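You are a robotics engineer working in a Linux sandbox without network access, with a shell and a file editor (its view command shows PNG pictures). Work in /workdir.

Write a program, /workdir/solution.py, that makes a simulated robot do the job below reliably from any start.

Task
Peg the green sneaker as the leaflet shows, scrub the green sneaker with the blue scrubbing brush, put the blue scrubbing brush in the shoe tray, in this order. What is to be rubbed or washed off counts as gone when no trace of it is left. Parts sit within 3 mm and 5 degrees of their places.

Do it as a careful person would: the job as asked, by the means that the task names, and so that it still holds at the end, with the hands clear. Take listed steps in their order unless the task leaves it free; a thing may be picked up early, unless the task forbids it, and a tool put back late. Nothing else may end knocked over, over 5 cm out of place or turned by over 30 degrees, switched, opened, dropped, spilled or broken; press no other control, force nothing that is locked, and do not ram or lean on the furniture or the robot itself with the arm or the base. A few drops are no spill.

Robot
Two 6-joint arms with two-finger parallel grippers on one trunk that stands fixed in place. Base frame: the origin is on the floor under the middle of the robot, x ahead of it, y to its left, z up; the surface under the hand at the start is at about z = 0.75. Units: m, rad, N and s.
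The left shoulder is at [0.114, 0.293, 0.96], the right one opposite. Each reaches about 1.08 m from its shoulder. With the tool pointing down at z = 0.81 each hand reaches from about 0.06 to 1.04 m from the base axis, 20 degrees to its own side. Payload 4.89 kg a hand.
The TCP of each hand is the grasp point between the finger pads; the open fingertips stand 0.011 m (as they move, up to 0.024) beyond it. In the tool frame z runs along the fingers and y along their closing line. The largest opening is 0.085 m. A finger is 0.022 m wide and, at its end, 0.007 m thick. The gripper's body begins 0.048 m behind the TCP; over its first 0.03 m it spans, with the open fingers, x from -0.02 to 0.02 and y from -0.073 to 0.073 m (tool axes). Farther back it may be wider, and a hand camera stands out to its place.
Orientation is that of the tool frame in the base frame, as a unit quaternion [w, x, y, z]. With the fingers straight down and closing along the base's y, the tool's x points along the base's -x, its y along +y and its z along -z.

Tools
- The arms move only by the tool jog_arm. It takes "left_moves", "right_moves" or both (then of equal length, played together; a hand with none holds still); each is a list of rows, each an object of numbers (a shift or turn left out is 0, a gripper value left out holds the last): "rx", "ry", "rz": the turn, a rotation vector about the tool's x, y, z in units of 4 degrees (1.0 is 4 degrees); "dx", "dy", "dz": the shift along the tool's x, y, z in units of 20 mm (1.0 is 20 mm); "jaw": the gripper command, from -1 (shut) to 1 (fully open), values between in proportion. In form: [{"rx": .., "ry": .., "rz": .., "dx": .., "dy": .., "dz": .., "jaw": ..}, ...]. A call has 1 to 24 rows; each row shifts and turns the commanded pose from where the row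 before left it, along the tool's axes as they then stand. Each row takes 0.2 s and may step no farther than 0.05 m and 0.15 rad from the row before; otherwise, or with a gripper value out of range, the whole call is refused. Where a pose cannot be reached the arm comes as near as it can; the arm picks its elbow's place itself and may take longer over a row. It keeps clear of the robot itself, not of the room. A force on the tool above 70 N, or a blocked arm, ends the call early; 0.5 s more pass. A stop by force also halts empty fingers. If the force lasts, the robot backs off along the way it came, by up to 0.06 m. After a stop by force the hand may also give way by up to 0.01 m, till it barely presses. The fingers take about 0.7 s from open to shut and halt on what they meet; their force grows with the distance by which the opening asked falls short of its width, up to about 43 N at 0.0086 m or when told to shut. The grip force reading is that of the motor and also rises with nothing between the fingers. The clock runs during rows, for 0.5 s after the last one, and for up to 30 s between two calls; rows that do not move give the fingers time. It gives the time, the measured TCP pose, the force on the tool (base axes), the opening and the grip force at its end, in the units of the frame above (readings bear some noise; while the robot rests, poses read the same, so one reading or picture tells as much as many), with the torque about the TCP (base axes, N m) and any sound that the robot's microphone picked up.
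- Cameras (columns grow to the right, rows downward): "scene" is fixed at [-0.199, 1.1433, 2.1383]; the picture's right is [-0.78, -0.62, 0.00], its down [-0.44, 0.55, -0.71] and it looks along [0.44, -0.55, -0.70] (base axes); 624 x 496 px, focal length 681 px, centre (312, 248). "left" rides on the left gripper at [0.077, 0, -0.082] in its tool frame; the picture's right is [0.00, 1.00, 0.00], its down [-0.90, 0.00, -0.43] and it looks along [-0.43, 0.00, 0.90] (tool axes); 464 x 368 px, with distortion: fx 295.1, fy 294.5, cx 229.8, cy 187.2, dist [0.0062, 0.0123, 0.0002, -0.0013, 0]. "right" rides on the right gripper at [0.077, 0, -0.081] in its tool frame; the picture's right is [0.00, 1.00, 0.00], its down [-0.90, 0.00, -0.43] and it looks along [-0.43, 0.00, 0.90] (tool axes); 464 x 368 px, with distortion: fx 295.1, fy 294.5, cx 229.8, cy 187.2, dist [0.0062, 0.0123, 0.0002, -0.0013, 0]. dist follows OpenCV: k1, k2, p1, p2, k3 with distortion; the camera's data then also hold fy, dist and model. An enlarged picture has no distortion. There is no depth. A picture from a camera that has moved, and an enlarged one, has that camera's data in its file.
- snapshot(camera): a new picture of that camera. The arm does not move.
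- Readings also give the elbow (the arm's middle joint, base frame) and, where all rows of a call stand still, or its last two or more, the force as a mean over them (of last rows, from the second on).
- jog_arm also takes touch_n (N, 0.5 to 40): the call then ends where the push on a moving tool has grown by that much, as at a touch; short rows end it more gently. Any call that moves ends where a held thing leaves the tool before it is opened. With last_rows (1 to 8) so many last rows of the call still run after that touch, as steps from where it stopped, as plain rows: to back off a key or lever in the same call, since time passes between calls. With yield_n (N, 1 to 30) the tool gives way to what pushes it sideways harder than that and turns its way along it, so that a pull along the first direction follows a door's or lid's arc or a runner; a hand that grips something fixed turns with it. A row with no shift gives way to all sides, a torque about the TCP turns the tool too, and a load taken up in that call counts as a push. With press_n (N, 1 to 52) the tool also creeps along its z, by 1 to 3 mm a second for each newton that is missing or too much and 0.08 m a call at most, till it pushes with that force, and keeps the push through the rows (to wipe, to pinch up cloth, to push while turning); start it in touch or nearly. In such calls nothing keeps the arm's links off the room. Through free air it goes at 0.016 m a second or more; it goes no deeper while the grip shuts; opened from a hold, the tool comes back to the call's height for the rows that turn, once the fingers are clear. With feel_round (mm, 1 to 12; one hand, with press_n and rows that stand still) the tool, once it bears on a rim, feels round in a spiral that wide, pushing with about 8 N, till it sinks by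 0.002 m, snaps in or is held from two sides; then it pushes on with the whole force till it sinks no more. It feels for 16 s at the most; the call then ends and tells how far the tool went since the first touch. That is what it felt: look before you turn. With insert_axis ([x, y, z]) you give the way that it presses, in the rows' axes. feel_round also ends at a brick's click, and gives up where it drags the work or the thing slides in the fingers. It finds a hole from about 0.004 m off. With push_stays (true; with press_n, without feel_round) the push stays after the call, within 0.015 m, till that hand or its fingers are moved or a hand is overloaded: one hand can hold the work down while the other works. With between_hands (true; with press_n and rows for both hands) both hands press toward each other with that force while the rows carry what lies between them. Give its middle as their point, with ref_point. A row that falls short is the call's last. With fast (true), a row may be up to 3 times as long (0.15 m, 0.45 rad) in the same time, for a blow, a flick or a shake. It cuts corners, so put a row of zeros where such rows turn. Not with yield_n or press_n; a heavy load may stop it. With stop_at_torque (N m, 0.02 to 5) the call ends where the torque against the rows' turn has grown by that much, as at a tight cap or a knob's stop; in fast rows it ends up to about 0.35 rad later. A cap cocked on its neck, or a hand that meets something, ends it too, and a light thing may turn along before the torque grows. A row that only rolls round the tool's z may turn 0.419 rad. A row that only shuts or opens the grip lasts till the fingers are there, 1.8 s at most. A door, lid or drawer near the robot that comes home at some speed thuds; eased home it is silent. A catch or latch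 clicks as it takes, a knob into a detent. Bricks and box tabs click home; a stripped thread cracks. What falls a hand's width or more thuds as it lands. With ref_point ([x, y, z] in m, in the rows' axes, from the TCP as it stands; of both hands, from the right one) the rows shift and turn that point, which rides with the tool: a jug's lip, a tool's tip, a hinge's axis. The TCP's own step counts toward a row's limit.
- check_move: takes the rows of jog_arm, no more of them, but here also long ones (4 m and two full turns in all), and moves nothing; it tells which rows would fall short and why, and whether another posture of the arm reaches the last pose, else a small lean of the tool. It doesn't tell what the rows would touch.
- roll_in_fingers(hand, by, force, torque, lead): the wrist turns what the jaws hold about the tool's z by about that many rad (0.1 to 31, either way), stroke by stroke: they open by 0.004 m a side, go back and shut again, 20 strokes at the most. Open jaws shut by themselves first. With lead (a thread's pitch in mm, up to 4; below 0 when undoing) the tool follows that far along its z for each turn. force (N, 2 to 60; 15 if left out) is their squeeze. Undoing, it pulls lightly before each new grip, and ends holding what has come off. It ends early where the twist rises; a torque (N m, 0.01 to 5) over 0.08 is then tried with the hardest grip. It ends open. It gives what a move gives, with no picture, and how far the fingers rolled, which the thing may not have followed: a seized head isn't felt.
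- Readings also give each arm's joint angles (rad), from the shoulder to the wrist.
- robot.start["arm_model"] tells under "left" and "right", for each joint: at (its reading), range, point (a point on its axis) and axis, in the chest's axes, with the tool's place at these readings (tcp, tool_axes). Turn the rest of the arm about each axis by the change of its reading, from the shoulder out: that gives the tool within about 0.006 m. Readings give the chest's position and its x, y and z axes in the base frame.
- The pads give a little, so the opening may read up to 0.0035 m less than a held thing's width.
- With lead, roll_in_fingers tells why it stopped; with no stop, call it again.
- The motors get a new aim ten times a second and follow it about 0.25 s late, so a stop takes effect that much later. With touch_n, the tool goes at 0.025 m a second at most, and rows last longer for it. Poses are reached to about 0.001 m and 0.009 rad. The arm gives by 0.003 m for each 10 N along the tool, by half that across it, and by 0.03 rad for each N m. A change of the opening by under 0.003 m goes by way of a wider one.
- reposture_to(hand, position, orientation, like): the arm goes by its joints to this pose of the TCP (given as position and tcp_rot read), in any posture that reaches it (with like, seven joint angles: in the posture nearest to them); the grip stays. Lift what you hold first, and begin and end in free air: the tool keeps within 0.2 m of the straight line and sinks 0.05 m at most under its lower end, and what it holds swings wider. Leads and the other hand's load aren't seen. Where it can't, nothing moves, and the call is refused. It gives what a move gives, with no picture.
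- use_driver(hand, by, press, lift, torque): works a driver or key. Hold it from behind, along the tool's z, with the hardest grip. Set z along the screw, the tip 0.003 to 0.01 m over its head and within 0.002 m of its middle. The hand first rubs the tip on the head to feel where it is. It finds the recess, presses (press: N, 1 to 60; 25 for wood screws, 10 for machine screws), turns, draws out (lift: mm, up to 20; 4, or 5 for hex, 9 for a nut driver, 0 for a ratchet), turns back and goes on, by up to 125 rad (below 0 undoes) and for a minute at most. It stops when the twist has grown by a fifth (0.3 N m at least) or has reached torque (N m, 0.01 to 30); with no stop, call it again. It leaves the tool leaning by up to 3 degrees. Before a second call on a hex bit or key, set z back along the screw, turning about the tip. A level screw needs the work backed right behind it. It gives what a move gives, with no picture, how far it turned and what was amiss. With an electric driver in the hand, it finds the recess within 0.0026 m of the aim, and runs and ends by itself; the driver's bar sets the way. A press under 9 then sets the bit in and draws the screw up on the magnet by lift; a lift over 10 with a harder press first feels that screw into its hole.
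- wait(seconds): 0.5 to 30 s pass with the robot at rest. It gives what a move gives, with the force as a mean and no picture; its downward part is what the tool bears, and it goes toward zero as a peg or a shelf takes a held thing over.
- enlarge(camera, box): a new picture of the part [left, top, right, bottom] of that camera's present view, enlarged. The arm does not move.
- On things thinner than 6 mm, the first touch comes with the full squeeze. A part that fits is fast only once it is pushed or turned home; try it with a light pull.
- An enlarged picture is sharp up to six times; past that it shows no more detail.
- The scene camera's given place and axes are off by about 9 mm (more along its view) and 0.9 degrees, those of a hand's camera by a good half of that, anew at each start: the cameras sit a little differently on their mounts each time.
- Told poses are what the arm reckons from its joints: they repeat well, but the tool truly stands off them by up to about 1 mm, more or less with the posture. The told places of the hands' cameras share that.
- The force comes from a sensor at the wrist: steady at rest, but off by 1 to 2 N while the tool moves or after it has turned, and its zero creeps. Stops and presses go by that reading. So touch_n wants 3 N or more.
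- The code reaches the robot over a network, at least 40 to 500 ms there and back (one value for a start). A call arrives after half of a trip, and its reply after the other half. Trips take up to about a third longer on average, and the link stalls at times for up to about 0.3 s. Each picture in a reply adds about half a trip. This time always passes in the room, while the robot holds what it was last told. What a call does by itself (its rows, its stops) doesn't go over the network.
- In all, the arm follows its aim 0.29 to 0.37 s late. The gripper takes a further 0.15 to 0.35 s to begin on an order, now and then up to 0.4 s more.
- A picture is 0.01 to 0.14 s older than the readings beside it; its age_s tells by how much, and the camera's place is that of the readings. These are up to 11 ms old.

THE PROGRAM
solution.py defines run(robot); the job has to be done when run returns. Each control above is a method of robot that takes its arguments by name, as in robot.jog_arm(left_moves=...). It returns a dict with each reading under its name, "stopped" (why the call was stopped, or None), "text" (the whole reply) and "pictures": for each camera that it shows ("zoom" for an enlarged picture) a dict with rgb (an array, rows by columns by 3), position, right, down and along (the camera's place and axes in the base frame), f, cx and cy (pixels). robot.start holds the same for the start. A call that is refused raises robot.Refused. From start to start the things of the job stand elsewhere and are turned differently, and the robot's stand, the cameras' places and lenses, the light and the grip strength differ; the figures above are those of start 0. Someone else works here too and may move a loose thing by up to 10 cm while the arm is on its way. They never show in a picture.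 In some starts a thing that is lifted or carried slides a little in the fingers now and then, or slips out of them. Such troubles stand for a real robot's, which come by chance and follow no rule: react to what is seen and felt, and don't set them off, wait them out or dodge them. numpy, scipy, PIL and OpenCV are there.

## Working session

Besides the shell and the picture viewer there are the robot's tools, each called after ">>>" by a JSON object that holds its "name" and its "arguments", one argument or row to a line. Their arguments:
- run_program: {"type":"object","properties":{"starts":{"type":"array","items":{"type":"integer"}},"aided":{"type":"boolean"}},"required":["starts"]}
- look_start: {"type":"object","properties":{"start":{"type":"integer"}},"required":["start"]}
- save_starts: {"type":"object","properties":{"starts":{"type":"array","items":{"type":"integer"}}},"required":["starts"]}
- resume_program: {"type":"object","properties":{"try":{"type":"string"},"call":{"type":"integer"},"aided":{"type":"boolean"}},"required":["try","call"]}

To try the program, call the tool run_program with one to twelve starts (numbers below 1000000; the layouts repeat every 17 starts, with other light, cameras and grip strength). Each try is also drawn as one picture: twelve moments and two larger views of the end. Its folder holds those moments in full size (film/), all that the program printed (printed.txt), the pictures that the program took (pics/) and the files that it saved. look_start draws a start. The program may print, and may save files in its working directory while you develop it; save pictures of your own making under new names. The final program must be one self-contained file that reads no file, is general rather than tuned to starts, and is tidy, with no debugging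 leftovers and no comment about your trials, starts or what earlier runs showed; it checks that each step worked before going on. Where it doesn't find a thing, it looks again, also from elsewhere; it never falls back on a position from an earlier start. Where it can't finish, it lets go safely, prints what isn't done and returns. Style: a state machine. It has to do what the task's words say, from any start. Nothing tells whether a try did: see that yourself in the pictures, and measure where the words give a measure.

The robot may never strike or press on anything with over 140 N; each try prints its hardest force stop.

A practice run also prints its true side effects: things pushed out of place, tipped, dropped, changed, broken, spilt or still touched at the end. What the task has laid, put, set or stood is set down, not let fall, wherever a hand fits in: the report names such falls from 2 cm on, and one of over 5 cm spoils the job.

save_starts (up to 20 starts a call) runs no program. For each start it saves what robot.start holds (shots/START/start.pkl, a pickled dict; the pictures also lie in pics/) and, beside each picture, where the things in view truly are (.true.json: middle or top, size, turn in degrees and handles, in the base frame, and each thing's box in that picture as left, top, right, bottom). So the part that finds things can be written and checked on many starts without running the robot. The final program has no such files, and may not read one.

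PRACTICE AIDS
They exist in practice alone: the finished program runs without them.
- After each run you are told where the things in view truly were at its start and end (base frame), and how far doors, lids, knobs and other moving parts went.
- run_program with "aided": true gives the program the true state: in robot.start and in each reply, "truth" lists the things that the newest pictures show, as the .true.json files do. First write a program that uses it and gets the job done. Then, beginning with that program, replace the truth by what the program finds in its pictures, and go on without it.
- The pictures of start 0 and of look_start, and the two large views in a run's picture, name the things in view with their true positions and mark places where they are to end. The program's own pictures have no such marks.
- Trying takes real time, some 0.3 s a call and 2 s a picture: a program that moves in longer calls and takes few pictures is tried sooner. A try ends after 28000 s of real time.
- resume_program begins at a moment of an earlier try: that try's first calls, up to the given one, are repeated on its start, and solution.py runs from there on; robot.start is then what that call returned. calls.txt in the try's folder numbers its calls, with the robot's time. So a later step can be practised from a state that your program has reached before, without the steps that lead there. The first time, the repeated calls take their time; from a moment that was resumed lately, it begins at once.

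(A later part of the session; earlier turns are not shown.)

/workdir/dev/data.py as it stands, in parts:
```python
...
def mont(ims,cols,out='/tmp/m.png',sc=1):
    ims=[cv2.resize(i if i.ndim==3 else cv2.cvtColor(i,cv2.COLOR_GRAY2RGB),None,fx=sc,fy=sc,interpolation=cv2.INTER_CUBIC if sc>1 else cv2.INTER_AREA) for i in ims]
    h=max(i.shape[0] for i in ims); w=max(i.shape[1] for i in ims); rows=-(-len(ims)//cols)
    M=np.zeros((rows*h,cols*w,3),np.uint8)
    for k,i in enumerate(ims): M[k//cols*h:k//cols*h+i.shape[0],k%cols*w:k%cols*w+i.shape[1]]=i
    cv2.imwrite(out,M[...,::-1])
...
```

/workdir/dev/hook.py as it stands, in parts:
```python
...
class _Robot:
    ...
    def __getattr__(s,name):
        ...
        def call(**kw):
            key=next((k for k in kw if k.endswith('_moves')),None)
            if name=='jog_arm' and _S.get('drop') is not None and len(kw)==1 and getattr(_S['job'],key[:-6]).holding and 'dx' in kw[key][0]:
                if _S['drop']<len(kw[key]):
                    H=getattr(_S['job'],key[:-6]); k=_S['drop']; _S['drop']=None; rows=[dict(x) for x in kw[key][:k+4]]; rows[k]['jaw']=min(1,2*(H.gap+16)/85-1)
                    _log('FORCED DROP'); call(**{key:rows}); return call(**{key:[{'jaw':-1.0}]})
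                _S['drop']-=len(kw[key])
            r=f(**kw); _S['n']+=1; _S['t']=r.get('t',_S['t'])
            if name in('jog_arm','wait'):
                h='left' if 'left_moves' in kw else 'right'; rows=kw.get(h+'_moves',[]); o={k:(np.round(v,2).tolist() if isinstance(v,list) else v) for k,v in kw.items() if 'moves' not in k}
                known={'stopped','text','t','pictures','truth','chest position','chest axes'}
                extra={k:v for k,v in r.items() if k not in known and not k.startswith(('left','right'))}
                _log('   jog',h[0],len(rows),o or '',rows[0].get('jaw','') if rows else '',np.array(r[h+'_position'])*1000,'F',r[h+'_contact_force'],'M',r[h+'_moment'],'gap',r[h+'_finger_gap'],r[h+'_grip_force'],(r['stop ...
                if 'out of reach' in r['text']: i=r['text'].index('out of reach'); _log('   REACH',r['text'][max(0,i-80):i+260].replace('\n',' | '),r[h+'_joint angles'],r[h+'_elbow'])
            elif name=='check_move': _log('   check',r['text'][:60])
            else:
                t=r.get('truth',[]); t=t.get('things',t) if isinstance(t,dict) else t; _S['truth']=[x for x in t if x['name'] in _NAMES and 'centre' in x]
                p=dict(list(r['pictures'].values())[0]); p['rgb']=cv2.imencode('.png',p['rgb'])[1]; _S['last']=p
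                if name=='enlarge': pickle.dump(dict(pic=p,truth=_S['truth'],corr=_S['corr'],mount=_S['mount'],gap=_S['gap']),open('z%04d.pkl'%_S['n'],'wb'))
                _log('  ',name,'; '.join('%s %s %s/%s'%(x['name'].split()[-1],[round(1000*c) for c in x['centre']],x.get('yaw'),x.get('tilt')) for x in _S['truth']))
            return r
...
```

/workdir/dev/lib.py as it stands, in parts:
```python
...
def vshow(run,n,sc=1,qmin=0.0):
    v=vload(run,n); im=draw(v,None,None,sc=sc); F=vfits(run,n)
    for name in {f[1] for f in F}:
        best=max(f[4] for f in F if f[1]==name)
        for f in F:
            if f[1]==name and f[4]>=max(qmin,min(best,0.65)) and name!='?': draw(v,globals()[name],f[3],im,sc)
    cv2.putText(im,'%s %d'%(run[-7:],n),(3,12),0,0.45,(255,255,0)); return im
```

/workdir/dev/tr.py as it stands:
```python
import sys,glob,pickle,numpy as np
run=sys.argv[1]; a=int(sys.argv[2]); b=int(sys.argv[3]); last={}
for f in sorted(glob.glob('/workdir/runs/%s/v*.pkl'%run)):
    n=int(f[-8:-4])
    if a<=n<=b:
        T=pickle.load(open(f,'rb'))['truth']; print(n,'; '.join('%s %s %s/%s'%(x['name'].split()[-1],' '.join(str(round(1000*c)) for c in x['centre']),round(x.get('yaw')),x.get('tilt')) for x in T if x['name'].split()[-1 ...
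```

>>> {"name": "run_program", "arguments": {
  "starts": [85,86,87,89,91,92,93,94],
  "aided": true
}}

```text
start 85: the program ran to its end; ended at 509 s after 292 calls; force stops 0; side effects: none; picture: runs/044_start85/film.png
truly, at the start (base frame, m): scrubbing cradle middle [0.615, 0.115, 0.779], turned -90.0 degrees; rest bar middle [0.789, 0.208, 0.763], turned 5.0 degrees; rest bar middle [0.843, 0.213, 0.763], turned 5.0 degrees; holding peg middle [0.888, 0.283, 0.802], turned -85.0 degrees; holding peg middle [0.894, 0.218, 0.802], turned -85.0 degrees; holding peg middle [0.9, 0.153, 0.802], turned -85.0 degrees; green sneaker middle [0.66, 0.446, 0.804], turned 0.0 degrees; blue scrubbing brush middle [0.575, -0.393, 0.765], turned -106.0 degrees; new stud middle [0.578, 0.623, 0.776], turned -90.0 degrees; shoe tray middle [0.66, 0.445, 0.756], turned -90.0 degrees; new stud middle [0.632, 0.623, 0.776], turned -90.0 degrees; new stud middle [0.578, 0.677, 0.776], turned -90.0 degrees; stud block middle [0.605, 0.65, 0.759], turned -90.0 degrees; new stud middle [0.632, 0.677, 0.776], turned -90.0 degrees
truly, at the end (base frame, m): scrubbing cradle middle [0.613, 0.104, 0.779], turned -92.0 degrees; rest bar middle [0.612, 0.053, 0.763], turned 88.0 degrees; rest bar middle [0.616, 0.203, 0.763], turned 88.0 degrees; holding peg middle [0.889, 0.283, 0.802], turned -84.0 degrees; holding peg middle [0.896, 0.218, 0.802], turned -84.0 degrees; green sneaker middle [0.611, 0.104, 0.822], turned -92.0 degrees; blue scrubbing brush middle [0.575, -0.393, 0.765], turned -106.0 degrees; shoe tray top [0.66, 0.465, 0.754], turned -86.0 degrees; new stud middle [0.578, 0.623, 0.776], turned -90.0 degrees; shoe tray middle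 [0.66, 0.465, 0.756], turned -86.0 degrees; new stud middle [0.632, 0.623, 0.776], turned -90.0 degrees; new stud middle [0.578, 0.677, 0.776], turned -90.0 degrees; stud block middle [0.605, 0.65, 0.759], turned -90.0 degrees; new stud middle [0.632, 0.677, 0.776], turned -90.0 degrees
truly, parts that move: soap pump slides from 0 (shut) to 10 (open) mm: -0 at the start, -0 to -0 on the way, -0 at the end; white cleaner spray button slides from 0 (shut) to 4 (open) mm: -0 at the start, -0 to -0 on the way, -0 at the end
Setback in set_peg: the left hand lost what it held
Setback in retrieve_peg: the left hand met something on its way down
Setback in retrieve_peg: the left hand met something on its way down
Setback in retrieve_peg: the left hand lost what it held
Setback in retrieve_peg: the left hand can't get where it has to
Setback in set_peg: the part doesn't go home
Setback in set_peg: the left hand lost what it held
Setback in retrieve_peg: something is in the left hand's way
Not done: pegging the sneaker; scrubbing the sneaker; putting the brush in the tray

start 86: the program ran to its end; ended at 854 s after 501 calls; force stops 0; side effects: scrub brush is still touched; picture: runs/044_start86/film.png
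truly, at the start (base frame, m): scrubbing cradle middle [0.597, 0.117, 0.779], turned -90.0 degrees; rest bar middle [0.781, 0.22, 0.763], turned 0.0 degrees; rest bar middle [0.835, 0.22, 0.763], turned 0.0 degrees; holding peg middle [0.887, 0.285, 0.802], turned -90.0 degrees; holding peg middle [0.887, 0.22, 0.802], turned -90.0 degrees; holding peg middle [0.887, 0.155, 0.802], turned -90.0 degrees; green sneaker middle [0.652, 0.47, 0.804], turned 0.0 degrees; blue scrubbing brush middle [0.565, -0.399, 0.765], turned -123.0 degrees; black-bristled shoe brush middle [0.781, 0.019, 0.768], turned -108.0 degrees; brass wire brush middle [0.772, -0.151, 0.76], turned -83.0 degrees; right red sneaker middle [0.735, -0.247, 0.801], turned -41.0 degrees; new stud middle [0.578, 0.623, 0.776], turned -90.0 degrees; worn stud middle [0.593, 0.813, 0.91], turned -90.0 degrees; black detail brush middle [0.795, -0.174, 0.76], turned -85.0 degrees; new stud middle [0.632, 0.623, 0.776], turned -90.0 degrees; worn stud middle [0.643, 0.813, 0.91], turned -90.0 degrees
truly, at the end (base frame, m): scrubbing cradle middle [0.597, 0.117, 0.779], turned -90.0 degrees; rest bar middle [0.596, 0.217, 0.763], turned 90.0 degrees; holding peg middle [0.642, 0.113, 0.801], turned 119.0 degrees; holding peg middle [0.543, -0.047, 0.8], turned 141.0 degrees; holding peg middle [0.574, 0.279, 0.8], turned -19.0 degrees; green sneaker middle [0.595, 0.117, 0.822], turned -90.0 degrees; blue scrubbing brush middle [0.552, -0.245, 1.031], turned -6.0 degrees; shoe tray top [0.648, 0.426, 0.754], turned -87.0 degrees; right red sneaker middle [0.735, -0.247, 0.801], turned -41.0 degrees; soap pump middle [0.699, -0.498, 0.912], slid to -0.0 (shut 0.0, open 0.01); pump top middle [0.698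, -0.494, 0.823], turned -90.0 degrees; soap pump bottle middle [0.698, -0.494, 0.813], turned -90.0 degrees; white cleaner spray button middle [0.792, -0.489, 0.856], slid to -0.0 (shut 0.0, open 0.004); clear spray cap middle [0.792, -0.489, 0.848], turned -90.0 degrees; brass wire brush middle [0.772, -0.151, 0.76], turned -83.0 degrees; white spray cap middle [0.789, -0.532, 0.867], turned -102.0 degrees
truly, parts that move: soap pump slides from 0 (shut) to 10 (open) mm: -0 at the start, -0 to -0 on the way, -0 at the end; white cleaner spray button slides from 0 (shut) to 4 (open) mm: -0 at the start, -0 to -0 on the way, -0 at the end
Setback in set_peg: the left hand lost what it held
Setback in stand_peg: the thing is no longer where it was seen
Setback in retrieve_peg: stopped in row 15 (left hand): the arm was blocked; the commanded pose is now the measured one
Setback in retrieve_peg: the left hand gripped 82 mm of nothing known
Setback in retrieve_peg: stopped in row 19 (left hand): the arm was blocked (forearm on something outside); the commanded pose is now the measured one
Setback in set_peg: the left hand lost what it held
Setback in set_peg: the left hand lost what it held
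Setback in hand_over: the right hand lost what it held
Setback in hand_over: the brush isn't seen in the right hand
Setback in hand_over: the brush isn't seen in the right hand
Setback in hand_over: the brush isn't seen in the right hand
Setback in hand_over: the brush isn't seen in the right hand
Not done: scrubbing the sneaker; putting the brush in the tray

start 87: the program ran to its end; ended at 399 s after 239 calls; force stops 0; side effects: none; picture: runs/044_start87/film.png
truly, at the start (base frame, m): scrubbing cradle middle [0.656, -0.026, 0.779], turned -92.0 degrees; rest bar middle [0.831, 0.07, 0.763], turned 0.0 degrees; rest bar middle [0.885, 0.07, 0.763], turned 0.0 degrees; holding peg middle [0.937, 0.135, 0.802], turned -90.0 degrees; holding peg middle [0.937, 0.07, 0.802], turned -90.0 degrees; holding peg middle [0.937, 0.005, 0.802], turned -90.0 degrees; green sneaker middle [0.71, 0.296, 0.804], turned 0.0 degrees; blue scrubbing brush middle [0.609, -0.554, 0.765], turned -101.0 degrees; new stud middle [0.628, 0.473, 0.776], turned -90.0 degrees; new stud middle [0.682, 0.473, 0.776], turned -90.0 degrees; new stud middle [0.628, 0.527, 0.776], turned -90.0 degrees; shoe tray middle [0.71, 0.295, 0.756], turned -90.0 degrees; stud block middle [0.655, 0.5, 0.759], turned -90.0 degrees; new stud middle [0.682, 0.527, 0.776], turned -90.0 degrees; black-bristled shoe brush middle [0.831, -0.13, 0.768], turned -108.0 degrees; right red sneaker middle [0.785, -0.396, 0.801], turned -41.0 degrees
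truly, at the end (base frame, m): scrubbing cradle middle [0.656, -0.026, 0.779], turned -92.0 degrees; rest bar middle [0.654, -0.076, 0.763], turned 88.0 degrees; holding peg middle [0.805, -0.126, 0.761], turned 160.0 degrees; holding peg middle [0.639, 0.138, 0.8], turned 156.0 degrees; green sneaker middle [0.654, -0.026, 0.822], turned -92.0 degrees; blue scrubbing brush middle [0.609, -0.554, 0.765], turned -101.0 degrees; black-bristled shoe brush middle [0.843, -0.134, 0.768], turned -100.0 degrees; brass wire brush middle [0.822, -0.301, 0.76], turned -83.0 degrees; black detail brush middle [0.845, -0.324, 0.76], turned -85.0 degrees; left black boot middle [1.026, -0.147, 0.835], turned 1.0 degrees; blue-bristled block brush middle [0.908, -0.317, 0.767], turned 170.0 degrees; right black boot middle [1.019, -0.253, 0.835], turned -6.0 degrees; peg board middle [0.885, 0.07, 0.763], turned -90.0 degrees; boot lace end middle [0.998, -0.291, 0.818]; right red sneaker middle [0.785, -0.396, 0.801], turned -41.0 degrees; left canvas shoe middle [1.029, -0.387, 0.813], turned 3.0 degrees
truly, parts that move: soap pump slides from 0 (shut) to 10 (open) mm: -0 at the start, -0 to -0 on the way, -0 at the end
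Setback in set_peg: the left hand lost what it held
Setback in set_peg: the left hand lost what it held
Setback in retrieve_peg: the left hand met something on its way down
Setback in retrieve_peg: the left hand met something on its way down
Setback in retrieve_peg: the left hand met something on its way down
Setback in retrieve_peg: the left hand can't get where it has to
Setback in retrieve_peg: the left hand met something on its way down
Not done: pegging the sneaker; scrubbing the sneaker; putting the brush in the tray

start 89: the program ran to its end; ended at 353 s after 229 calls; force stops 0; side effects: none; picture: runs/044_start89/film.png
truly, at the start (base frame, m): scrubbing cradle middle [0.565, 0.015, 0.779], turned -90.0 degrees; rest bar middle [0.729, 0.118, 0.763], turned 0.0 degrees; rest bar middle [0.783, 0.118, 0.763], turned 0.0 degrees; holding peg middle [0.835, 0.183, 0.802], turned -90.0 degrees; holding peg middle [0.835, 0.118, 0.802], turned -90.0 degrees; holding peg middle [0.836, 0.053, 0.802], turned -90.0 degrees; green sneaker middle [0.593, 0.352, 0.804], turned 2.0 degrees; blue scrubbing brush middle [0.523, -0.496, 0.765], turned -111.0 degrees; shoe tray top [0.593, 0.352, 0.754], turned -88.0 degrees; worn stud middle [0.593, 0.713, 0.91], turned -90.0 degrees; worn stud middle [0.543, 0.713, 0.91], turned -90.0 degrees; new stud middle [0.582, 0.523, 0.776], turned -90.0 degrees; new stud middle [0.582, 0.577, 0.776], turned -90.0 degrees; new stud middle [0.528, 0.523, 0.776], turned -90.0 degrees; new stud middle [0.528, 0.577, 0.776], turned -90.0 degrees; stud block middle [0.555, 0.55, 0.759], turned -90.0 degrees
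truly, at the end (base frame, m): scrubbing cradle middle [0.565, 0.015, 0.779], turned -90.0 degrees; rest bar middle [0.565, -0.036, 0.763], turned 90.0 degrees; rest bar middle [0.565, 0.115, 0.763], turned 90.0 degrees; holding peg middle [0.835, 0.183, 0.802], turned -90.0 degrees; holding peg middle [0.711, -0.039, 0.761], turned 162.0 degrees; holding peg middle [0.543, 0.177, 0.8], turned 144.0 degrees; green sneaker middle [0.563, 0.014, 0.822], turned -90.0 degrees; blue scrubbing brush middle [0.523, -0.496, 0.765], turned -111.0 degrees; shoe tray top [0.592, 0.354, 0.754], turned -88.0 degrees; new stud middle [0.582, 0.523, 0.776], turned -90.0 degrees; new stud middle [0.582, 0.577, 0.776], turned -90.0 degrees; new stud middle [0.528, 0.523, 0.776], turned -90.0 degrees; new stud middle [0.528, 0.577, 0.776], turned -90.0 degrees; stud block middle [0.555, 0.55, 0.759], turned -90.0 degrees; rugby boot middle [0.57, 0.792, 0.859], turned -90.0 degrees; shoe tray middle [0.592, 0.354, 0.756], turned -88.0 degrees
truly, parts that move: soap pump slides from 0 (shut) to 10 (open) mm: -0 at the start, -0 to -0 on the way, -0 at the end
Setback in set_peg: the left hand lost what it held
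Setback in set_peg: the left hand lost what it held
Setback in retrieve_peg: the left hand met something on its way down
Setback in retrieve_peg: the left hand met something on its way down
Setback in retrieve_peg: the left hand met something on its way down
Setback in retrieve_peg: the left hand met something on its way down
Setback in retrieve_peg: the left hand met something on its way down
Not done: pegging the sneaker; scrubbing the sneaker; putting the brush in the tray

start 91: the program ran to its end; ended at 432 s after 218 calls; force stops 0; side effects: none; picture: runs/044_start91/film.png
truly, at the start (base frame, m): scrubbing cradle middle [0.615, -0.035, 0.779], turned -90.0 degrees; rest bar middle [0.771, 0.063, 0.763], turned 4.0 degrees; rest bar middle [0.825, 0.067, 0.763], turned 4.0 degrees; holding peg middle [0.873, 0.135, 0.802], turned -86.0 degrees; holding peg middle [0.877, 0.07, 0.802], turned -86.0 degrees; holding peg middle [0.881, 0.005, 0.802], turned -86.0 degrees; green sneaker middle [0.648, 0.303, 0.804], turned -2.0 degrees; blue scrubbing brush middle [0.559, -0.533, 0.765], turned -105.0 degrees; shoe tray middle [0.648, 0.302, 0.756], turned -92.0 degrees; new stud middle [0.578, 0.473, 0.776], turned -90.0 degrees; new stud middle [0.632, 0.473, 0.776], turned -90.0 degrees; black-bristled shoe brush middle [0.781, -0.131, 0.768], turned -108.0 degrees; new stud middle [0.578, 0.527, 0.776], turned -90.0 degrees; stud block middle [0.605, 0.5, 0.759], turned -90.0 degrees; new stud middle [0.632, 0.527, 0.776], turned -90.0 degrees; brass wire brush middle [0.772, -0.301, 0.76], turned -83.0 degrees
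truly, at the end (base frame, m): scrubbing cradle middle [0.615, -0.035, 0.779], turned -90.0 degrees; rest bar middle [0.614, -0.086, 0.763], turned 90.0 degrees; rest bar middle [0.614, 0.065, 0.763], turned 90.0 degrees; holding peg middle [0.873, 0.135, 0.802], turned -86.0 degrees; holding peg middle [0.794, 0.011, 0.765], turned -31.0 degrees; holding peg middle [0.592, 0.128, 0.8], turned 141.0 degrees; green sneaker middle [0.612, -0.035, 0.822], turned -90.0 degrees; blue scrubbing brush middle [0.559, -0.533, 0.765], turned -105.0 degrees; shoe tray top [0.647, 0.304, 0.754], turned -92.0 degrees; shoe tray middle [0.647, 0.304, 0.756], turned -92.0 degrees; black-bristled shoe brush middle [0.781, -0.131, 0.768], turned -108.0 degrees; stud block middle [0.605, 0.5, 0.759], turned -90.0 degrees; brass wire brush middle [0.772, -0.301, 0.76], turned -83.0 degrees
truly, parts that move: soap pump slides from 0 (shut) to 10 (open) mm: -0 at the start, -0 to -0 on the way, -0 at the end; white cleaner spray button slides from 0 (shut) to 4 (open) mm: -0 at the start, -0 to -0 on the way, -0 at the end
Setback in set_peg: the left hand lost what it held
Setback in set_peg: the left hand lost what it held
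Setback in retrieve_peg: the left hand met something on its way down
Setback in retrieve_peg: the left hand can't get where it has to
Setback in retrieve_peg: the left hand can't get where it has to
Setback in retrieve_peg: the left hand can't get where it has to
Setback in retrieve_peg: the left hand met something on its way down
Not done: pegging the sneaker; scrubbing the sneaker; putting the brush in the tray

start 92: the program ran to its end; ended at 386 s after 249 calls; force stops 0; side effects: none; picture: runs/044_start92/film.png
truly, at the start (base frame, m): scrubbing cradle middle [0.615, 0.065, 0.779], turned -90.0 degrees; rest bar middle [0.785, 0.166, 0.763], turned 0.0 degrees; rest bar middle [0.839, 0.167, 0.763], turned 0.0 degrees; holding peg middle [0.891, 0.232, 0.802], turned -90.0 degrees; holding peg middle [0.891, 0.167, 0.802], turned -90.0 degrees; holding peg middle [0.892, 0.102, 0.802], turned -90.0 degrees; green sneaker middle [0.66, 0.396, 0.804], turned 0.0 degrees; blue scrubbing brush middle [0.584, -0.448, 0.765], turned -110.0 degrees; new stud middle [0.578, 0.573, 0.776], turned -90.0 degrees; new stud middle [0.632, 0.573, 0.776], turned -90.0 degrees; worn stud middle [0.593, 0.763, 0.91], turned -90.0 degrees; new stud middle [0.578, 0.627, 0.776], turned -90.0 degrees; stud block middle [0.605, 0.6, 0.759], turned -90.0 degrees; new stud middle [0.632, 0.627, 0.776], turned -90.0 degrees; shoe tray middle [0.66, 0.395, 0.756], turned -90.0 degrees; rugby boot middle [0.619, 0.842, 0.859], turned -90.0 degrees
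truly, at the end (base frame, m): scrubbing cradle middle [0.615, 0.065, 0.779], turned -90.0 degrees; rest bar middle [0.615, 0.014, 0.763], turned 90.0 degrees; rest bar middle [0.614, 0.165, 0.763], turned 90.0 degrees; holding peg middle [0.891, 0.232, 0.802], turned -90.0 degrees; holding peg middle [0.75, -0.035, 0.761], turned 169.0 degrees; holding peg middle [0.592, 0.228, 0.8], turned 107.0 degrees; green sneaker middle [0.613, 0.066, 0.822], turned -90.0 degrees; blue scrubbing brush middle [0.584, -0.448, 0.765], turned -110.0 degrees; shoe tray top [0.659, 0.397, 0.754], turned -90.0 degrees; new stud middle [0.578, 0.573, 0.776], turned -90.0 degrees; new stud middle [0.632, 0.573, 0.776], turned -90.0 degrees; worn stud middle [0.593, 0.763, 0.91], turned -90.0 degrees; new stud middle [0.578, 0.627, 0.776], turned -90.0 degrees; stud block middle [0.605, 0.6, 0.759], turned -90.0 degrees; new stud middle [0.632, 0.627, 0.776], turned -90.0 degrees; shoe tray middle [0.659, 0.397, 0.756], turned -90.0 degrees
truly, parts that move: soap pump slides from 0 (shut) to 10 (open) mm: -0 at the start, -0 to -0 on the way, -0 at the end; white cleaner spray button slides from 0 (shut) to 4 (open) mm: -0 at the start, -0 to -0 on the way, -0 at the end
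Setback in take_bar: the left hand met something on its way down
Setback in set_peg: the left hand lost what it held
Setback in set_peg: the left hand lost what it held
Setback in retrieve_peg: the left hand gripped 33 mm of nothing known
Setback in retrieve_peg: the left hand gripped 33 mm of nothing known
Setback in retrieve_peg: the left hand met something on its way down
Setback in retrieve_peg: the left hand gripped 33 mm of nothing known
Setback in retrieve_peg: the left hand gripped 33 mm of nothing known
Not done: pegging the sneaker; scrubbing the sneaker; putting the brush in the tray

start 93: the program ran to its end; ended at 514 s after 297 calls; force stops 0; side effects: none; picture: runs/044_start93/film.png
truly, at the start (base frame, m): scrubbing cradle middle [0.615, 0.065, 0.779], turned -90.0 degrees; rest bar middle [0.781, 0.17, 0.763], turned 0.0 degrees; rest bar middle [0.835, 0.17, 0.763], turned 0.0 degrees; holding peg middle [0.887, 0.235, 0.802], turned -90.0 degrees; holding peg middle [0.887, 0.17, 0.802], turned -90.0 degrees; holding peg middle [0.887, 0.105, 0.802], turned -90.0 degrees; green sneaker middle [0.66, 0.396, 0.804], turned 0.0 degrees; blue scrubbing brush middle [0.589, -0.453, 0.765], turned -111.0 degrees; worn stud middle [0.593, 0.763, 0.91], turned -90.0 degrees; worn stud middle [0.643, 0.763, 0.91], turned -90.0 degrees; new stud middle [0.578, 0.573, 0.776], turned -90.0 degrees; new stud middle [0.632, 0.573, 0.776], turned -90.0 degrees; new stud middle [0.578, 0.627, 0.776], turned -90.0 degrees; worn stud middle [0.592, 0.819, 0.91], turned -90.0 degrees; new stud middle [0.632, 0.627, 0.776], turned -90.0 degrees; worn stud middle [0.648, 0.819, 0.91], turned -90.0 degrees
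truly, at the end (base frame, m): scrubbing cradle middle [0.615, 0.065, 0.779], turned -90.0 degrees; rest bar middle [0.615, 0.014, 0.763], turned 90.0 degrees; rest bar middle [0.616, 0.165, 0.763], turned 90.0 degrees; holding peg middle [0.784, 0.109, 0.765], turned -29.0 degrees; holding peg middle [0.56, -0.099, 0.8], turned 25.0 degrees; holding peg middle [0.592, 0.228, 0.8], turned 153.0 degrees; green sneaker middle [0.613, 0.065, 0.822], turned -90.0 degrees; blue scrubbing brush middle [0.589, -0.453, 0.765], turned -111.0 degrees; shoe tray top [0.659, 0.397, 0.754], turned -90.0 degrees; worn stud middle [0.593, 0.763, 0.91], turned -90.0 degrees; worn stud middle [0.592, 0.819, 0.91], turned -90.0 degrees; worn stud middle [0.648, 0.819, 0.91], turned -90.0 degrees; stud block middle [0.605, 0.6, 0.759], turned -90.0 degrees; shoe tray middle [0.659, 0.397, 0.756], turned -90.0 degrees
Setback in take_bar: the left hand lost what it held
Setback in set_peg: the left hand lost what it held
Setback in set_peg: the left hand lost what it held
Setback in set_peg: the left hand lost what it held
Setback in retrieve_peg: the left hand met something on its way down
Setback in retrieve_peg: the left hand met something on its way down
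Setback in retrieve_peg: the left hand can't get where it has to
Setback in retrieve_peg: the left hand can't get where it has to
Setback in retrieve_peg: the left hand met something on its way down
Not done: pegging the sneaker; scrubbing the sneaker; putting the brush in the tray

start 94: the program ran to its end; ended at 342 s after 203 calls; force stops 0; side effects: none; picture: runs/044_start94/film.png
truly, at the start (base frame, m): scrubbing cradle middle [0.551, 0.167, 0.779], turned -90.0 degrees; rest bar middle [0.727, 0.246, 0.763], turned -176.0 degrees; rest bar middle [0.795, 0.27, 0.763], turned 1.0 degrees; holding peg middle [0.847, 0.336, 0.802], turned -89.0 degrees; holding peg middle [0.847, 0.271, 0.802], turned -89.0 degrees; holding peg middle [0.848, 0.206, 0.802], turned -89.0 degrees; green sneaker middle [0.593, 0.52, 0.804], turned -1.0 degrees; blue scrubbing brush middle [0.539, -0.353, 0.765], turned -111.0 degrees; new stud middle [0.528, 0.673, 0.776], turned -90.0 degrees; worn stud middle [0.543, 0.863, 0.91], turned -90.0 degrees; new stud middle [0.582, 0.673, 0.776], turned -90.0 degrees; shoe tray middle [0.593, 0.519, 0.756], turned -91.0 degrees; worn stud middle [0.593, 0.863, 0.91], turned -90.0 degrees; new stud middle [0.528, 0.727, 0.776], turned -90.0 degrees; new stud middle [0.582, 0.727, 0.776], turned -90.0 degrees; stud block middle [0.555, 0.7, 0.759], turned -90.0 degrees
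truly, at the end (base frame, m): scrubbing cradle middle [0.551, 0.167, 0.779], turned -90.0 degrees; rest bar middle [0.551, 0.115, 0.763], turned -90.0 degrees; rest bar middle [0.551, 0.267, 0.763], turned 90.0 degrees; holding peg middle [0.847, 0.336, 0.802], turned -89.0 degrees; holding peg middle [0.847, 0.271, 0.802], turned -89.0 degrees; holding peg middle [0.597, 0.509, 0.765], turned 45.0 degrees; green sneaker middle [0.553, 0.161, 0.822], turned -94.0 degrees; blue scrubbing brush middle [0.539, -0.353, 0.765], turned -111.0 degrees; shoe tray top [0.592, 0.52, 0.754], turned -91.0 degrees; new stud middle [0.528, 0.673, 0.776], turned -90.0 degrees; worn stud middle [0.543, 0.863, 0.91], turned -90.0 degrees; new stud middle [0.582, 0.673, 0.776], turned -90.0 degrees; shoe tray middle [0.592, 0.52, 0.756], turned -91.0 degrees; worn stud middle [0.593, 0.863, 0.91], turned -90.0 degrees; new stud middle [0.528, 0.727, 0.776], turned -90.0 degrees; new stud middle [0.582, 0.727, 0.776], turned -90.0 degrees
Setback in set_peg: the left hand lost what it held
Setback in retrieve_peg: the left hand met something on its way down
Setback in retrieve_peg: the left hand met something on its way down
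Setback in retrieve_peg: the left hand met something on its way down
Setback in retrieve_peg: the left hand met something on its way down
Setback in retrieve_peg: the left hand met something on its way down
Not done: pegging the sneaker; scrubbing the sneaker; putting the brush in the tray
```

```bash
cd /workdir/dev; for s in 85 86 87 89 91 92 93 94; do echo "== $s"; ./st 044_start$s | sed 's/.*lay_sneaker//; s/[0-9]*:check_pegs //g; s/ SETBACK the left hand//g; s/met something on its way down/MET/g; s/lost what it held/LOST/g; s/FORCED DROP/FD/g' | cut -c1-900; done
```

```text
== 85
 105:check_sneaker 109:take_peg 121:set_peg [121  FD] [123  LOST] 128:retrieve_peg [138  MET] 143:retrieve_peg [153  MET] 158:retrieve_peg [170  LOST] 175:retrieve_peg 190:retrieve_peg [197  can't get where it has to] 202:retrieve_peg 208:stand_peg 225:take_peg 238:set_peg [246  SETBACK the part doesn't go home] 256:take_peg 268:set_peg [269  FD] [271  LOST] 276:retrieve_peg [284  SETBACK something is in the left hand's way] t=509.2
== 86
 105:check_sneaker 109:take_peg 121:set_peg [121  FD] [123  LOST] 128:retrieve_peg 143:retrieve_peg 149:stand_peg [152  SETBACK the thing is no longer where it was seen] 155:retrieve_peg [161  SETBACK stopped in row 15 (left hand): the arm was blocked; the commanded pose is now the measured one] 166:retrieve_peg [178  gripped 82 mm of nothing known] 183:retrieve_peg [189  SETBACK stopped in row 19 (left hand): the arm was blocked (forearm on something outside); the commanded pose is now the measured one] 194:retrieve_peg 210:retrieve_peg 216:stand_peg 233:take_peg 246:set_peg 259:take_peg 271:set_peg [271  FD] [273  LOST] 278:retrieve_peg 294:retrieve_peg 300:stand_peg 317:take_peg 330:set_peg 343:take_peg 355:set_peg [355  FD] [357  LOST] 362:retrieve_peg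 379:retrieve_peg 385:stand_peg 402:take_peg 415:set_peg 427:take_brush 447:hand_over [449  FD] [451  SETBACK the right hand LOST] 453
== 87
 91:check_sneaker 95:take_peg 109:set_peg [110  FD] [112  LOST] 117:retrieve_peg 127:set_peg 140:take_peg 153:set_peg [153  FD] [155  LOST] 160:retrieve_peg [169  MET] 174:retrieve_peg [185  MET] 190:retrieve_peg [202  MET] 207:retrieve_peg [216  can't get where it has to] 220:retrieve_peg [232  MET] t=398.6
== 89
 95:check_sneaker 99:take_peg 111:set_peg [112  FD] [114  LOST] 119:retrieve_peg 129:set_peg 141:take_peg 153:set_peg [153  FD] [155  LOST] 160:retrieve_peg [168  MET] 173:retrieve_peg [181  MET] 186:retrieve_peg [194  MET] 199:retrieve_peg [209  MET] 214:retrieve_peg [222  MET] t=352.8
== 91
 92:check_sneaker 96:take_peg 108:set_peg [109  FD] [111  LOST] 116:retrieve_peg 126:set_peg 139:take_peg 151:set_peg [151  FD] [153  LOST] 158:retrieve_peg [166  MET] 171:retrieve_peg [178  can't get where it has to] 183:retrieve_peg [189  can't get where it has to] 193:retrieve_peg [199  can't get where it has to] 203:retrieve_peg [211  MET] t=431.7
== 92
 104:check_sneaker 108:take_peg 120:set_peg [121  FD] [123  LOST] 128:retrieve_peg 138:set_peg 151:take_peg 163:set_peg [163  FD] [165  LOST] 170:retrieve_peg [181  gripped 33 mm of nothing known] 186:retrieve_peg [196  gripped 33 mm of nothing known] 201:retrieve_peg [211  MET] 216:retrieve_peg [226  gripped 33 mm of nothing known] 231:retrieve_peg [242  gripped 33 mm of nothing known] t=385.7
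== 93
 124:check_sneaker 128:take_peg 140:set_peg [141  FD] [143  LOST] 148:retrieve_peg 158:set_peg 171:take_peg 183:set_peg [184  FD] [186  LOST] 191:retrieve_peg 201:set_peg 214:take_peg 226:set_peg [226  FD] [228  LOST] 233:retrieve_peg [241  MET] 246:retrieve_peg [254  MET] 259:retrieve_peg [266  can't get where it has to] 271:retrieve_peg [278  can't get where it has to] 282:retrieve_peg [290  MET] t=513.6
== 94
 95:check_sneaker 99:take_peg 111:set_peg [112  FD] [114  LOST] 119:retrieve_peg 134:retrieve_peg [142  MET] 147:retrieve_peg [156  MET] 161:retrieve_peg [169  MET] 174:retrieve_peg [182  MET] 187:retrieve_peg [196  MET] t=342.1
```

```bash
cd /workdir/dev; v() { echo "== $1"; W=170 ./lg 044_start$1 $2 $3 | grep -v "q 0.[0-5]\|TRAY\|askew" | awk '/ fit /{c[$4]++; if(c[$4]>2) next} {print}' | sed 's/ M \[[^]]*\]//; s/ d \[.*//' ; python tr.py 044_start$1 $2 $3 peg | tail -1; }; v 94 119 143; v 89 160 169; v 91 158 179; v 87 160 170; v 92 170 182
```

```text
== 94
 119 186.5 STATE retrieve_peg
 120 188.7 jog l 5 [584.5 343.9 977.3] F [0.5,-0.1,0.0] gap 0.0 32.3 
 122 192.1 jog l 10 [533.5 386.9 969.3] F [0.4,-3.5,-2.6] gap 0.0 32.6 
 123 192.1 fit LYING_PEG (546.5 342.1 769.2 | yaw 110.3 tilt 18.3) q 0.97
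 123 192.1 fit LYING_PEG (549.3 342.9 769.7 | yaw 110.2 tilt 24.9) q 0.97
 124 195.3 jog l 10 [ 660.2 420.4 1067.1] F [0.5,-0.1,0.0] gap 0.0 32.1 
 126 197.3 jog l 1 -0.15294117647058825 [ 660.1 420.5 1067.2] F [0.7,0.0,-0.1] gap 0.036 0.0 
 127 200.4 jog l 11 [541.1 357. 862.5] F [2.0,-2.8,-1.4] gap 0.036 0.0 
 128 201.4 jog l 1 [541.1 357.2 862.2] F [1.5,-2.5,-1.4] gap 0.036 0.0 
 129 204.6 jog l 12 {'touch_n': 5} [540.9 358.2 803.3] F [0.0,0.0,-0.1] gap 0.036 0.1 
 130 206.2 jog l 1 -1.0 [540.9 358.3 803.4] F [0.0,0.0,-0.1] gap 0.022 44.1 
 131 210.9 jog l 19 [573.1 539.2 811.4] F [-1.0,0.8,-0.1] gap 0.022 43.2 
 132 213.4 jog l 11 {'touch_n': 3.5} [573.8 539.4 784. ] F [-0.2,-0.3,-0.7] gap 0.022 43.4 row 10 (left touch 
 133 214.8 jog l 1 -0.15294117647058825 [573.7 539.5 784.4] F [-0.1,-0.1,-0.6] gap 0.036 0.1 
 134 216.5 jog l 4 [573.5 539.1 834.7] F [-0.5,-0.1,-0.9] gap 0.036 0.0 
 134 216.5 STATE retrieve_peg
 135 219.1 jog l 9 [598.9 539.7 978.6] F [-0.4,1.7,0.8] gap 0.036 0.0 
 137 222.6 jog l 10 [556.1 582.7 979.1] F [-0.1,-1.9,-1.8] gap 0.036 0.1 
 138 222.6 fit PEG (566.1 539.4 763.9 | yaw 43.4 tilt 88.6) q 0.96
 138 222.6 fit PEG (566.1 539.4 763.9 | yaw 43.3 tilt 88.6) q 0.96
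 139 224.8 jog l 1 -0.19999999999999996 [556.1 582.6 979.2] F [0.0,-1.7,-1.9] gap 0.0344 0.0 
 140 229.8 jog l 21 [612.6 487.3 826.3] F [0.5,5.3,3.6] gap 0.0344 0.0 
 141 230.8 jog l 1 [612.6 487.4 826.4] F [0.7,5.2,3.9] gap 0.0344 0.0 
 142 232.3 jog l 13 {'touch_n': 5} [612.8 487.4 818.3] F [-0.6,0.3,0.9] gap 0.0344 0.1 row 4 (left touch 
 142 232.3 SETBACK the left hand met something on its way down
 143 233.3 jog r 1 [ 429.7 -560.3 1080.6] F [0.5,0.3,0.0] gap 0.0852 0.1 
138 peg 847 336 802 -89/0; peg 847 271 802 -89/0; peg 596 510 765 45/90
== 89
 160 237.1 fit PEG (542.9 178.0 773.9 | yaw -90.0 tilt 0.2) q 0.84
 160 237.1 STATE retrieve_peg
 161 239.3 jog l 6 [706.9 -62.1 979. ] F [-0.4,-0.2,-0.2] gap 0.0 22.7 
 163 242.7 jog l 10 [693.2 -1.8 962.3] F [0.4,1.9,-1.0] gap 0.0 23.1 
 164 242.7 fit LYING_PEG (706.2 -45.9 751.2 | yaw 72.3 tilt 8.0) q 0.93
 164 242.7 fit LYING_PEG (706.2 -45.9 751.3 | yaw 72.3 tilt 7.9) q 0.93
 164 242.7 fit PEG (698.2 -80.1 758.2 | yaw -16.1 tilt 75.6) q 0.98
 165 244.5 jog l 1 -0.19999999999999996 [693.3 -1.8 962.3] F [0.0,2.0,-0.5] gap 0.034 0.1 
 166 247.7 jog l 12 [713.5 -14. 834.8] F [3.5,1.4,8.7] gap 0.034 0.0 
 167 248.7 jog l 1 [713.7 -13.9 834.8] F [3.4,-1.4,9.7] gap 0.034 0.1 
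 168 249.8 jog l 13 {'touch_n': 5} [713.9 -12.9 834.5] F [2.4,0.0,2.8] gap 0.034 0.0 row 2 (left touch 
 168 249.8 SETBACK the left hand met something on its way down
 169 250.7 jog r 1 [ 429.3 -560.2 1079.7] F [-0.4,0.1,0.1] gap 0.0851 0.0 
164 peg 835 183 802 -90/0; peg 711 -39 761 163/90; peg 543 177 800 144/0
== 91
 158 313.2 fit PEG (591.6 128.5 774.1 | yaw -90.0 tilt 0.1) q 0.77
 158 313.2 STATE retrieve_peg
 159 316.7 jog l 6 [795.1 -32.4 977.2] F [0.3,1.2,0.7] gap 0.0 21.6 
 161 320.9 jog l 10 [ 848.8 168.4 1003.7] F [-0.2,-0.8,1.0] gap 0.0 22.0 
 162 320.9 fit PEG (871.4 135.0 776.8 | yaw -7.3 tilt 0.3) q 1.00
 162 320.9 fit LYING_PEG (790.2 3.7 756.7 | yaw 58.9 tilt 12.2) q 0.96
 162 320.9 fit LYING_PEG (789.1 4.4 756.5 | yaw 58.9 tilt 5.6) q 0.97
 163 323.9 jog l 1 -0.19999999999999996 [ 848.8 168.4 1003.7] F [-0.7,-0.8,1.4] gap 0.0339 0.1 
 164 328.0 jog l 15 [798.7 34.4 845.1] F [1.5,-0.5,0.9] gap 0.0339 0.0 
 165 329.3 jog l 1 [798.7 34.5 845.4] F [0.7,-0.1,0.8] gap 0.0339 0.1 
 166 331.3 jog l 12 {'touch_n': 5} [799. 34.4 830.7] F [-0.5,0.4,-0.3] gap 0.0339 0.2 row 5 (left touch 
 166 331.3 SETBACK the left hand met something on its way down
 167 332.6 jog r 1 [ 430. -559.7 1080.1] F [0.3,-1.3,0.8] gap 0.0853 0.1 
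 168 333.9 jog l 1 [799. 34.4 830.9] F [-0.1,-0.2,-0.3] gap 0.0339 0.1 
 169 335.6 jog l 3 [799.2 34.4 871. ] F [0.1,0.5,0.1] gap 0.0339 0.0 
 169 335.6 STATE check_pegs
 170 339.2 jog l 12 [ 553.5 -21.5 1042.8] F [0.4,0.3,-0.1] gap 0.0339 0.1 
 171 339.2 STATE retrieve_peg
 172 342.4 jog l 6 [794.3 -31. 978.3] F [-1.6,1.1,-0.3] gap 0.0339 0.2 
 174 346.7 jog l 10 [ 849.5 168.1 1002.7] F [-0.7,0.3,0.3] gap 0.0339 0.1 
 176 349.0 jog l 1 -0.19999999999999996 [ 849.6 168.3 1002.6] F [-0.8,-0.1,1.4] gap 0.0339 0.1 
 177 352.2 jog l 14 [810.6 60.1 958.6] F [1.0,-1.0,-0.1] gap 0.0339 0.1 
 177 352.2 REACH .0,0.077,0.318,0.445,-1.871] | left_elbow: [0.4762,0.4089,1.0449] | left hand out of reach,approached as far as the arm can: row 10 (row 10: joint 3 at i
 178 353.6 jog l 4 [807.2 56.2 936.2] F [1.4,-0.8,0.2] gap 0.0339 0.0 
 178 353.6 REACH ,0.0,0.021,0.248,0.429,-1.93] | left_elbow: [0.481,0.408,1.0191] | left hand out of reach,approached as far as the arm can: row 1 (row 1: joint 3 at its 
 178 353.6 SETBACK the left hand can't get where it has to
 179 354.9 jog r 1 [ 430. -559.7 1080. ] F [0.6,-1.8,0.7] gap 0.0853 0.1 
175 peg 873 135 802 -86/0; peg 794 11 765 -31/90; peg 592 128 800 141/0
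== 87
 160 266.2 fit PEG (638.7 138.1 773.6 | yaw -91.9 tilt 0.1) q 0.73
 160 266.2 STATE retrieve_peg
 161 269.0 jog l 6 [ 738.8 -133.7 987.2] F [0.4,1.5,-0.8] gap 0.0 18.2 
 161 269.0 REACH 0.0,0.049,1.234,1.548,0.497] | left_elbow: [0.4012,0.2151,1.1109] | left hand out of reach,approached as far as the arm can: row 6 (row 6: joint 3 at its
 162 270.2 jog l 1 [ 738.9 -133.7 986.3] F [0.8,1.6,-1.5] gap 0.0 17.6 
 162 270.2 REACH 0.0,0.061,1.243,1.548,0.497] | left_elbow: [0.3999,0.2148,1.113] | left hand out of reach,approached as far as the arm can: row 1 (row 1: joint 3 at its 
 164 273.9 jog l 10 [779.4 -91.1 978. ] F [-0.8,-1.2,0.7] gap 0.0 17.9 
 165 273.9 fit LYING_PEG (800.3 -134.0 751.4 | yaw 70.1 tilt 4.1) q 0.84
 165 273.9 fit LYING_PEG (797.7 -132.4 753.4 | yaw 71.6 tilt 17.5) q 0.84
 165 273.9 fit PEG (790.6 -167.4 758.9 | yaw -16.5 tilt 75.2) q 0.85
 166 277.1 jog l 1 -0.19999999999999996 [778.3 -91. 977.9] F [-1.1,-0.9,0.0] gap 0.0339 0.0 
 167 280.4 jog l 12 [ 805.2 -101.7 835.3] F [-0.3,-1.2,3.3] gap 0.0339 0.0 
 168 281.5 jog l 1 [ 805.1 -101.9 834.8] F [0.3,-0.8,3.3] gap 0.0339 0.1 
 169 282.7 jog l 13 {'touch_n': 5} [ 805.3 -102. 834.6] F [0.8,-0.9,1.7] gap 0.0339 0.1 row 3 (left touch 
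 169 282.7 SETBACK the left hand met something on its way down
 170 283.8 jog r 1 [ 429.5 -559.8 1080.9] F [0.2,0.1,0.2] gap 0.0852 0.1 
165 peg 937 135 802 -90/0; peg 805 -126 761 160/90; peg 639 138 800 156/0
== 92
 170 249.9 fit PEG (594.5 228.6 773.8 | yaw -90.1 tilt 0.7) q 0.77
 170 249.9 STATE retrieve_peg
 171 251.9 jog l 6 [732. -63.5 977.5] F [-0.5,-0.3,-0.1] gap 0.0 21.7 
 173 255.2 jog l 10 [724.7 -12.9 995. ] F [0.3,0.7,-0.1] gap 0.0 22.0 
 174 255.2 fit PEG (742.6 -70.6 763.7 | yaw 1.1 tilt 46.5) q 0.83
 174 255.2 fit LYING_PEG (747.3 -41.1 754.5 | yaw 80.8 tilt 6.5) q 0.86
 174 255.2 fit LYING_PEG (747.4 -40.8 755.4 | yaw 81.4 tilt 8.2) q 0.86
 175 257.0 jog l 1 -0.19999999999999996 [724.8 -12.9 995.2] F [0.3,0.8,0.2] gap 0.0339 0.1 
 176 262.5 jog l 24 [738.1 -22.1 950.2] F [-0.7,-2.5,-0.8] gap 0.0339 0.1 
 177 263.6 jog l 2 [739.1 -22.4 873. ] F [-1.3,-2.5,-0.3] gap 0.0339 0.1 
 178 264.4 jog l 1 [739. -22.4 872.7] F [-0.8,-2.2,-1.0] gap 0.0339 0.1 
 179 267.5 jog l 12 {'touch_n': 5} [738.4 -22.4 812.9] F [0.0,0.0,0.2] gap 0.0339 0.2 
 180 268.8 jog l 1 -1.0 [738.4 -22.4 812.9] F [-0.1,0.0,0.0] gap 0.0 24.5 
 181 270.1 jog l 1 -0.22352941176470587 [738.4 -22.4 812.8] F [0.0,0.2,0.2] gap 0.0329 0.0 
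 181 270.1 SETBACK the left hand gripped 33 mm of nothing known
 182 271.0 jog r 1 [ 429.5 -560.3 1079.8] F [-0.5,0.2,0.4] gap 0.0851 0.0 
174 peg 891 232 802 -90/0; peg 750 -35 761 169/90; peg 592 228 800 107/0
```

```bash
cd /workdir/dev; ./py <<'E'
ims=[]
for run,ns in (('85',(130,132)),('87',(162,164)),('89',(162,164)),('91',(160,162)),('92',(172,174)),('93',(235,237))):
    for n in ns:
        try: ims.append(vshow('044_start'+run,n,1,0.6))
        except Exception as e: print(run,n,e)
mont(ims,4)
E
```

```text
87 162 [Errno 2] No such file or directory: '/workdir/runs/044_start87/v0162.pkl'
87 164 [Errno 2] No such file or directory: '/workdir/runs/044_start87/v0164.pkl'
```

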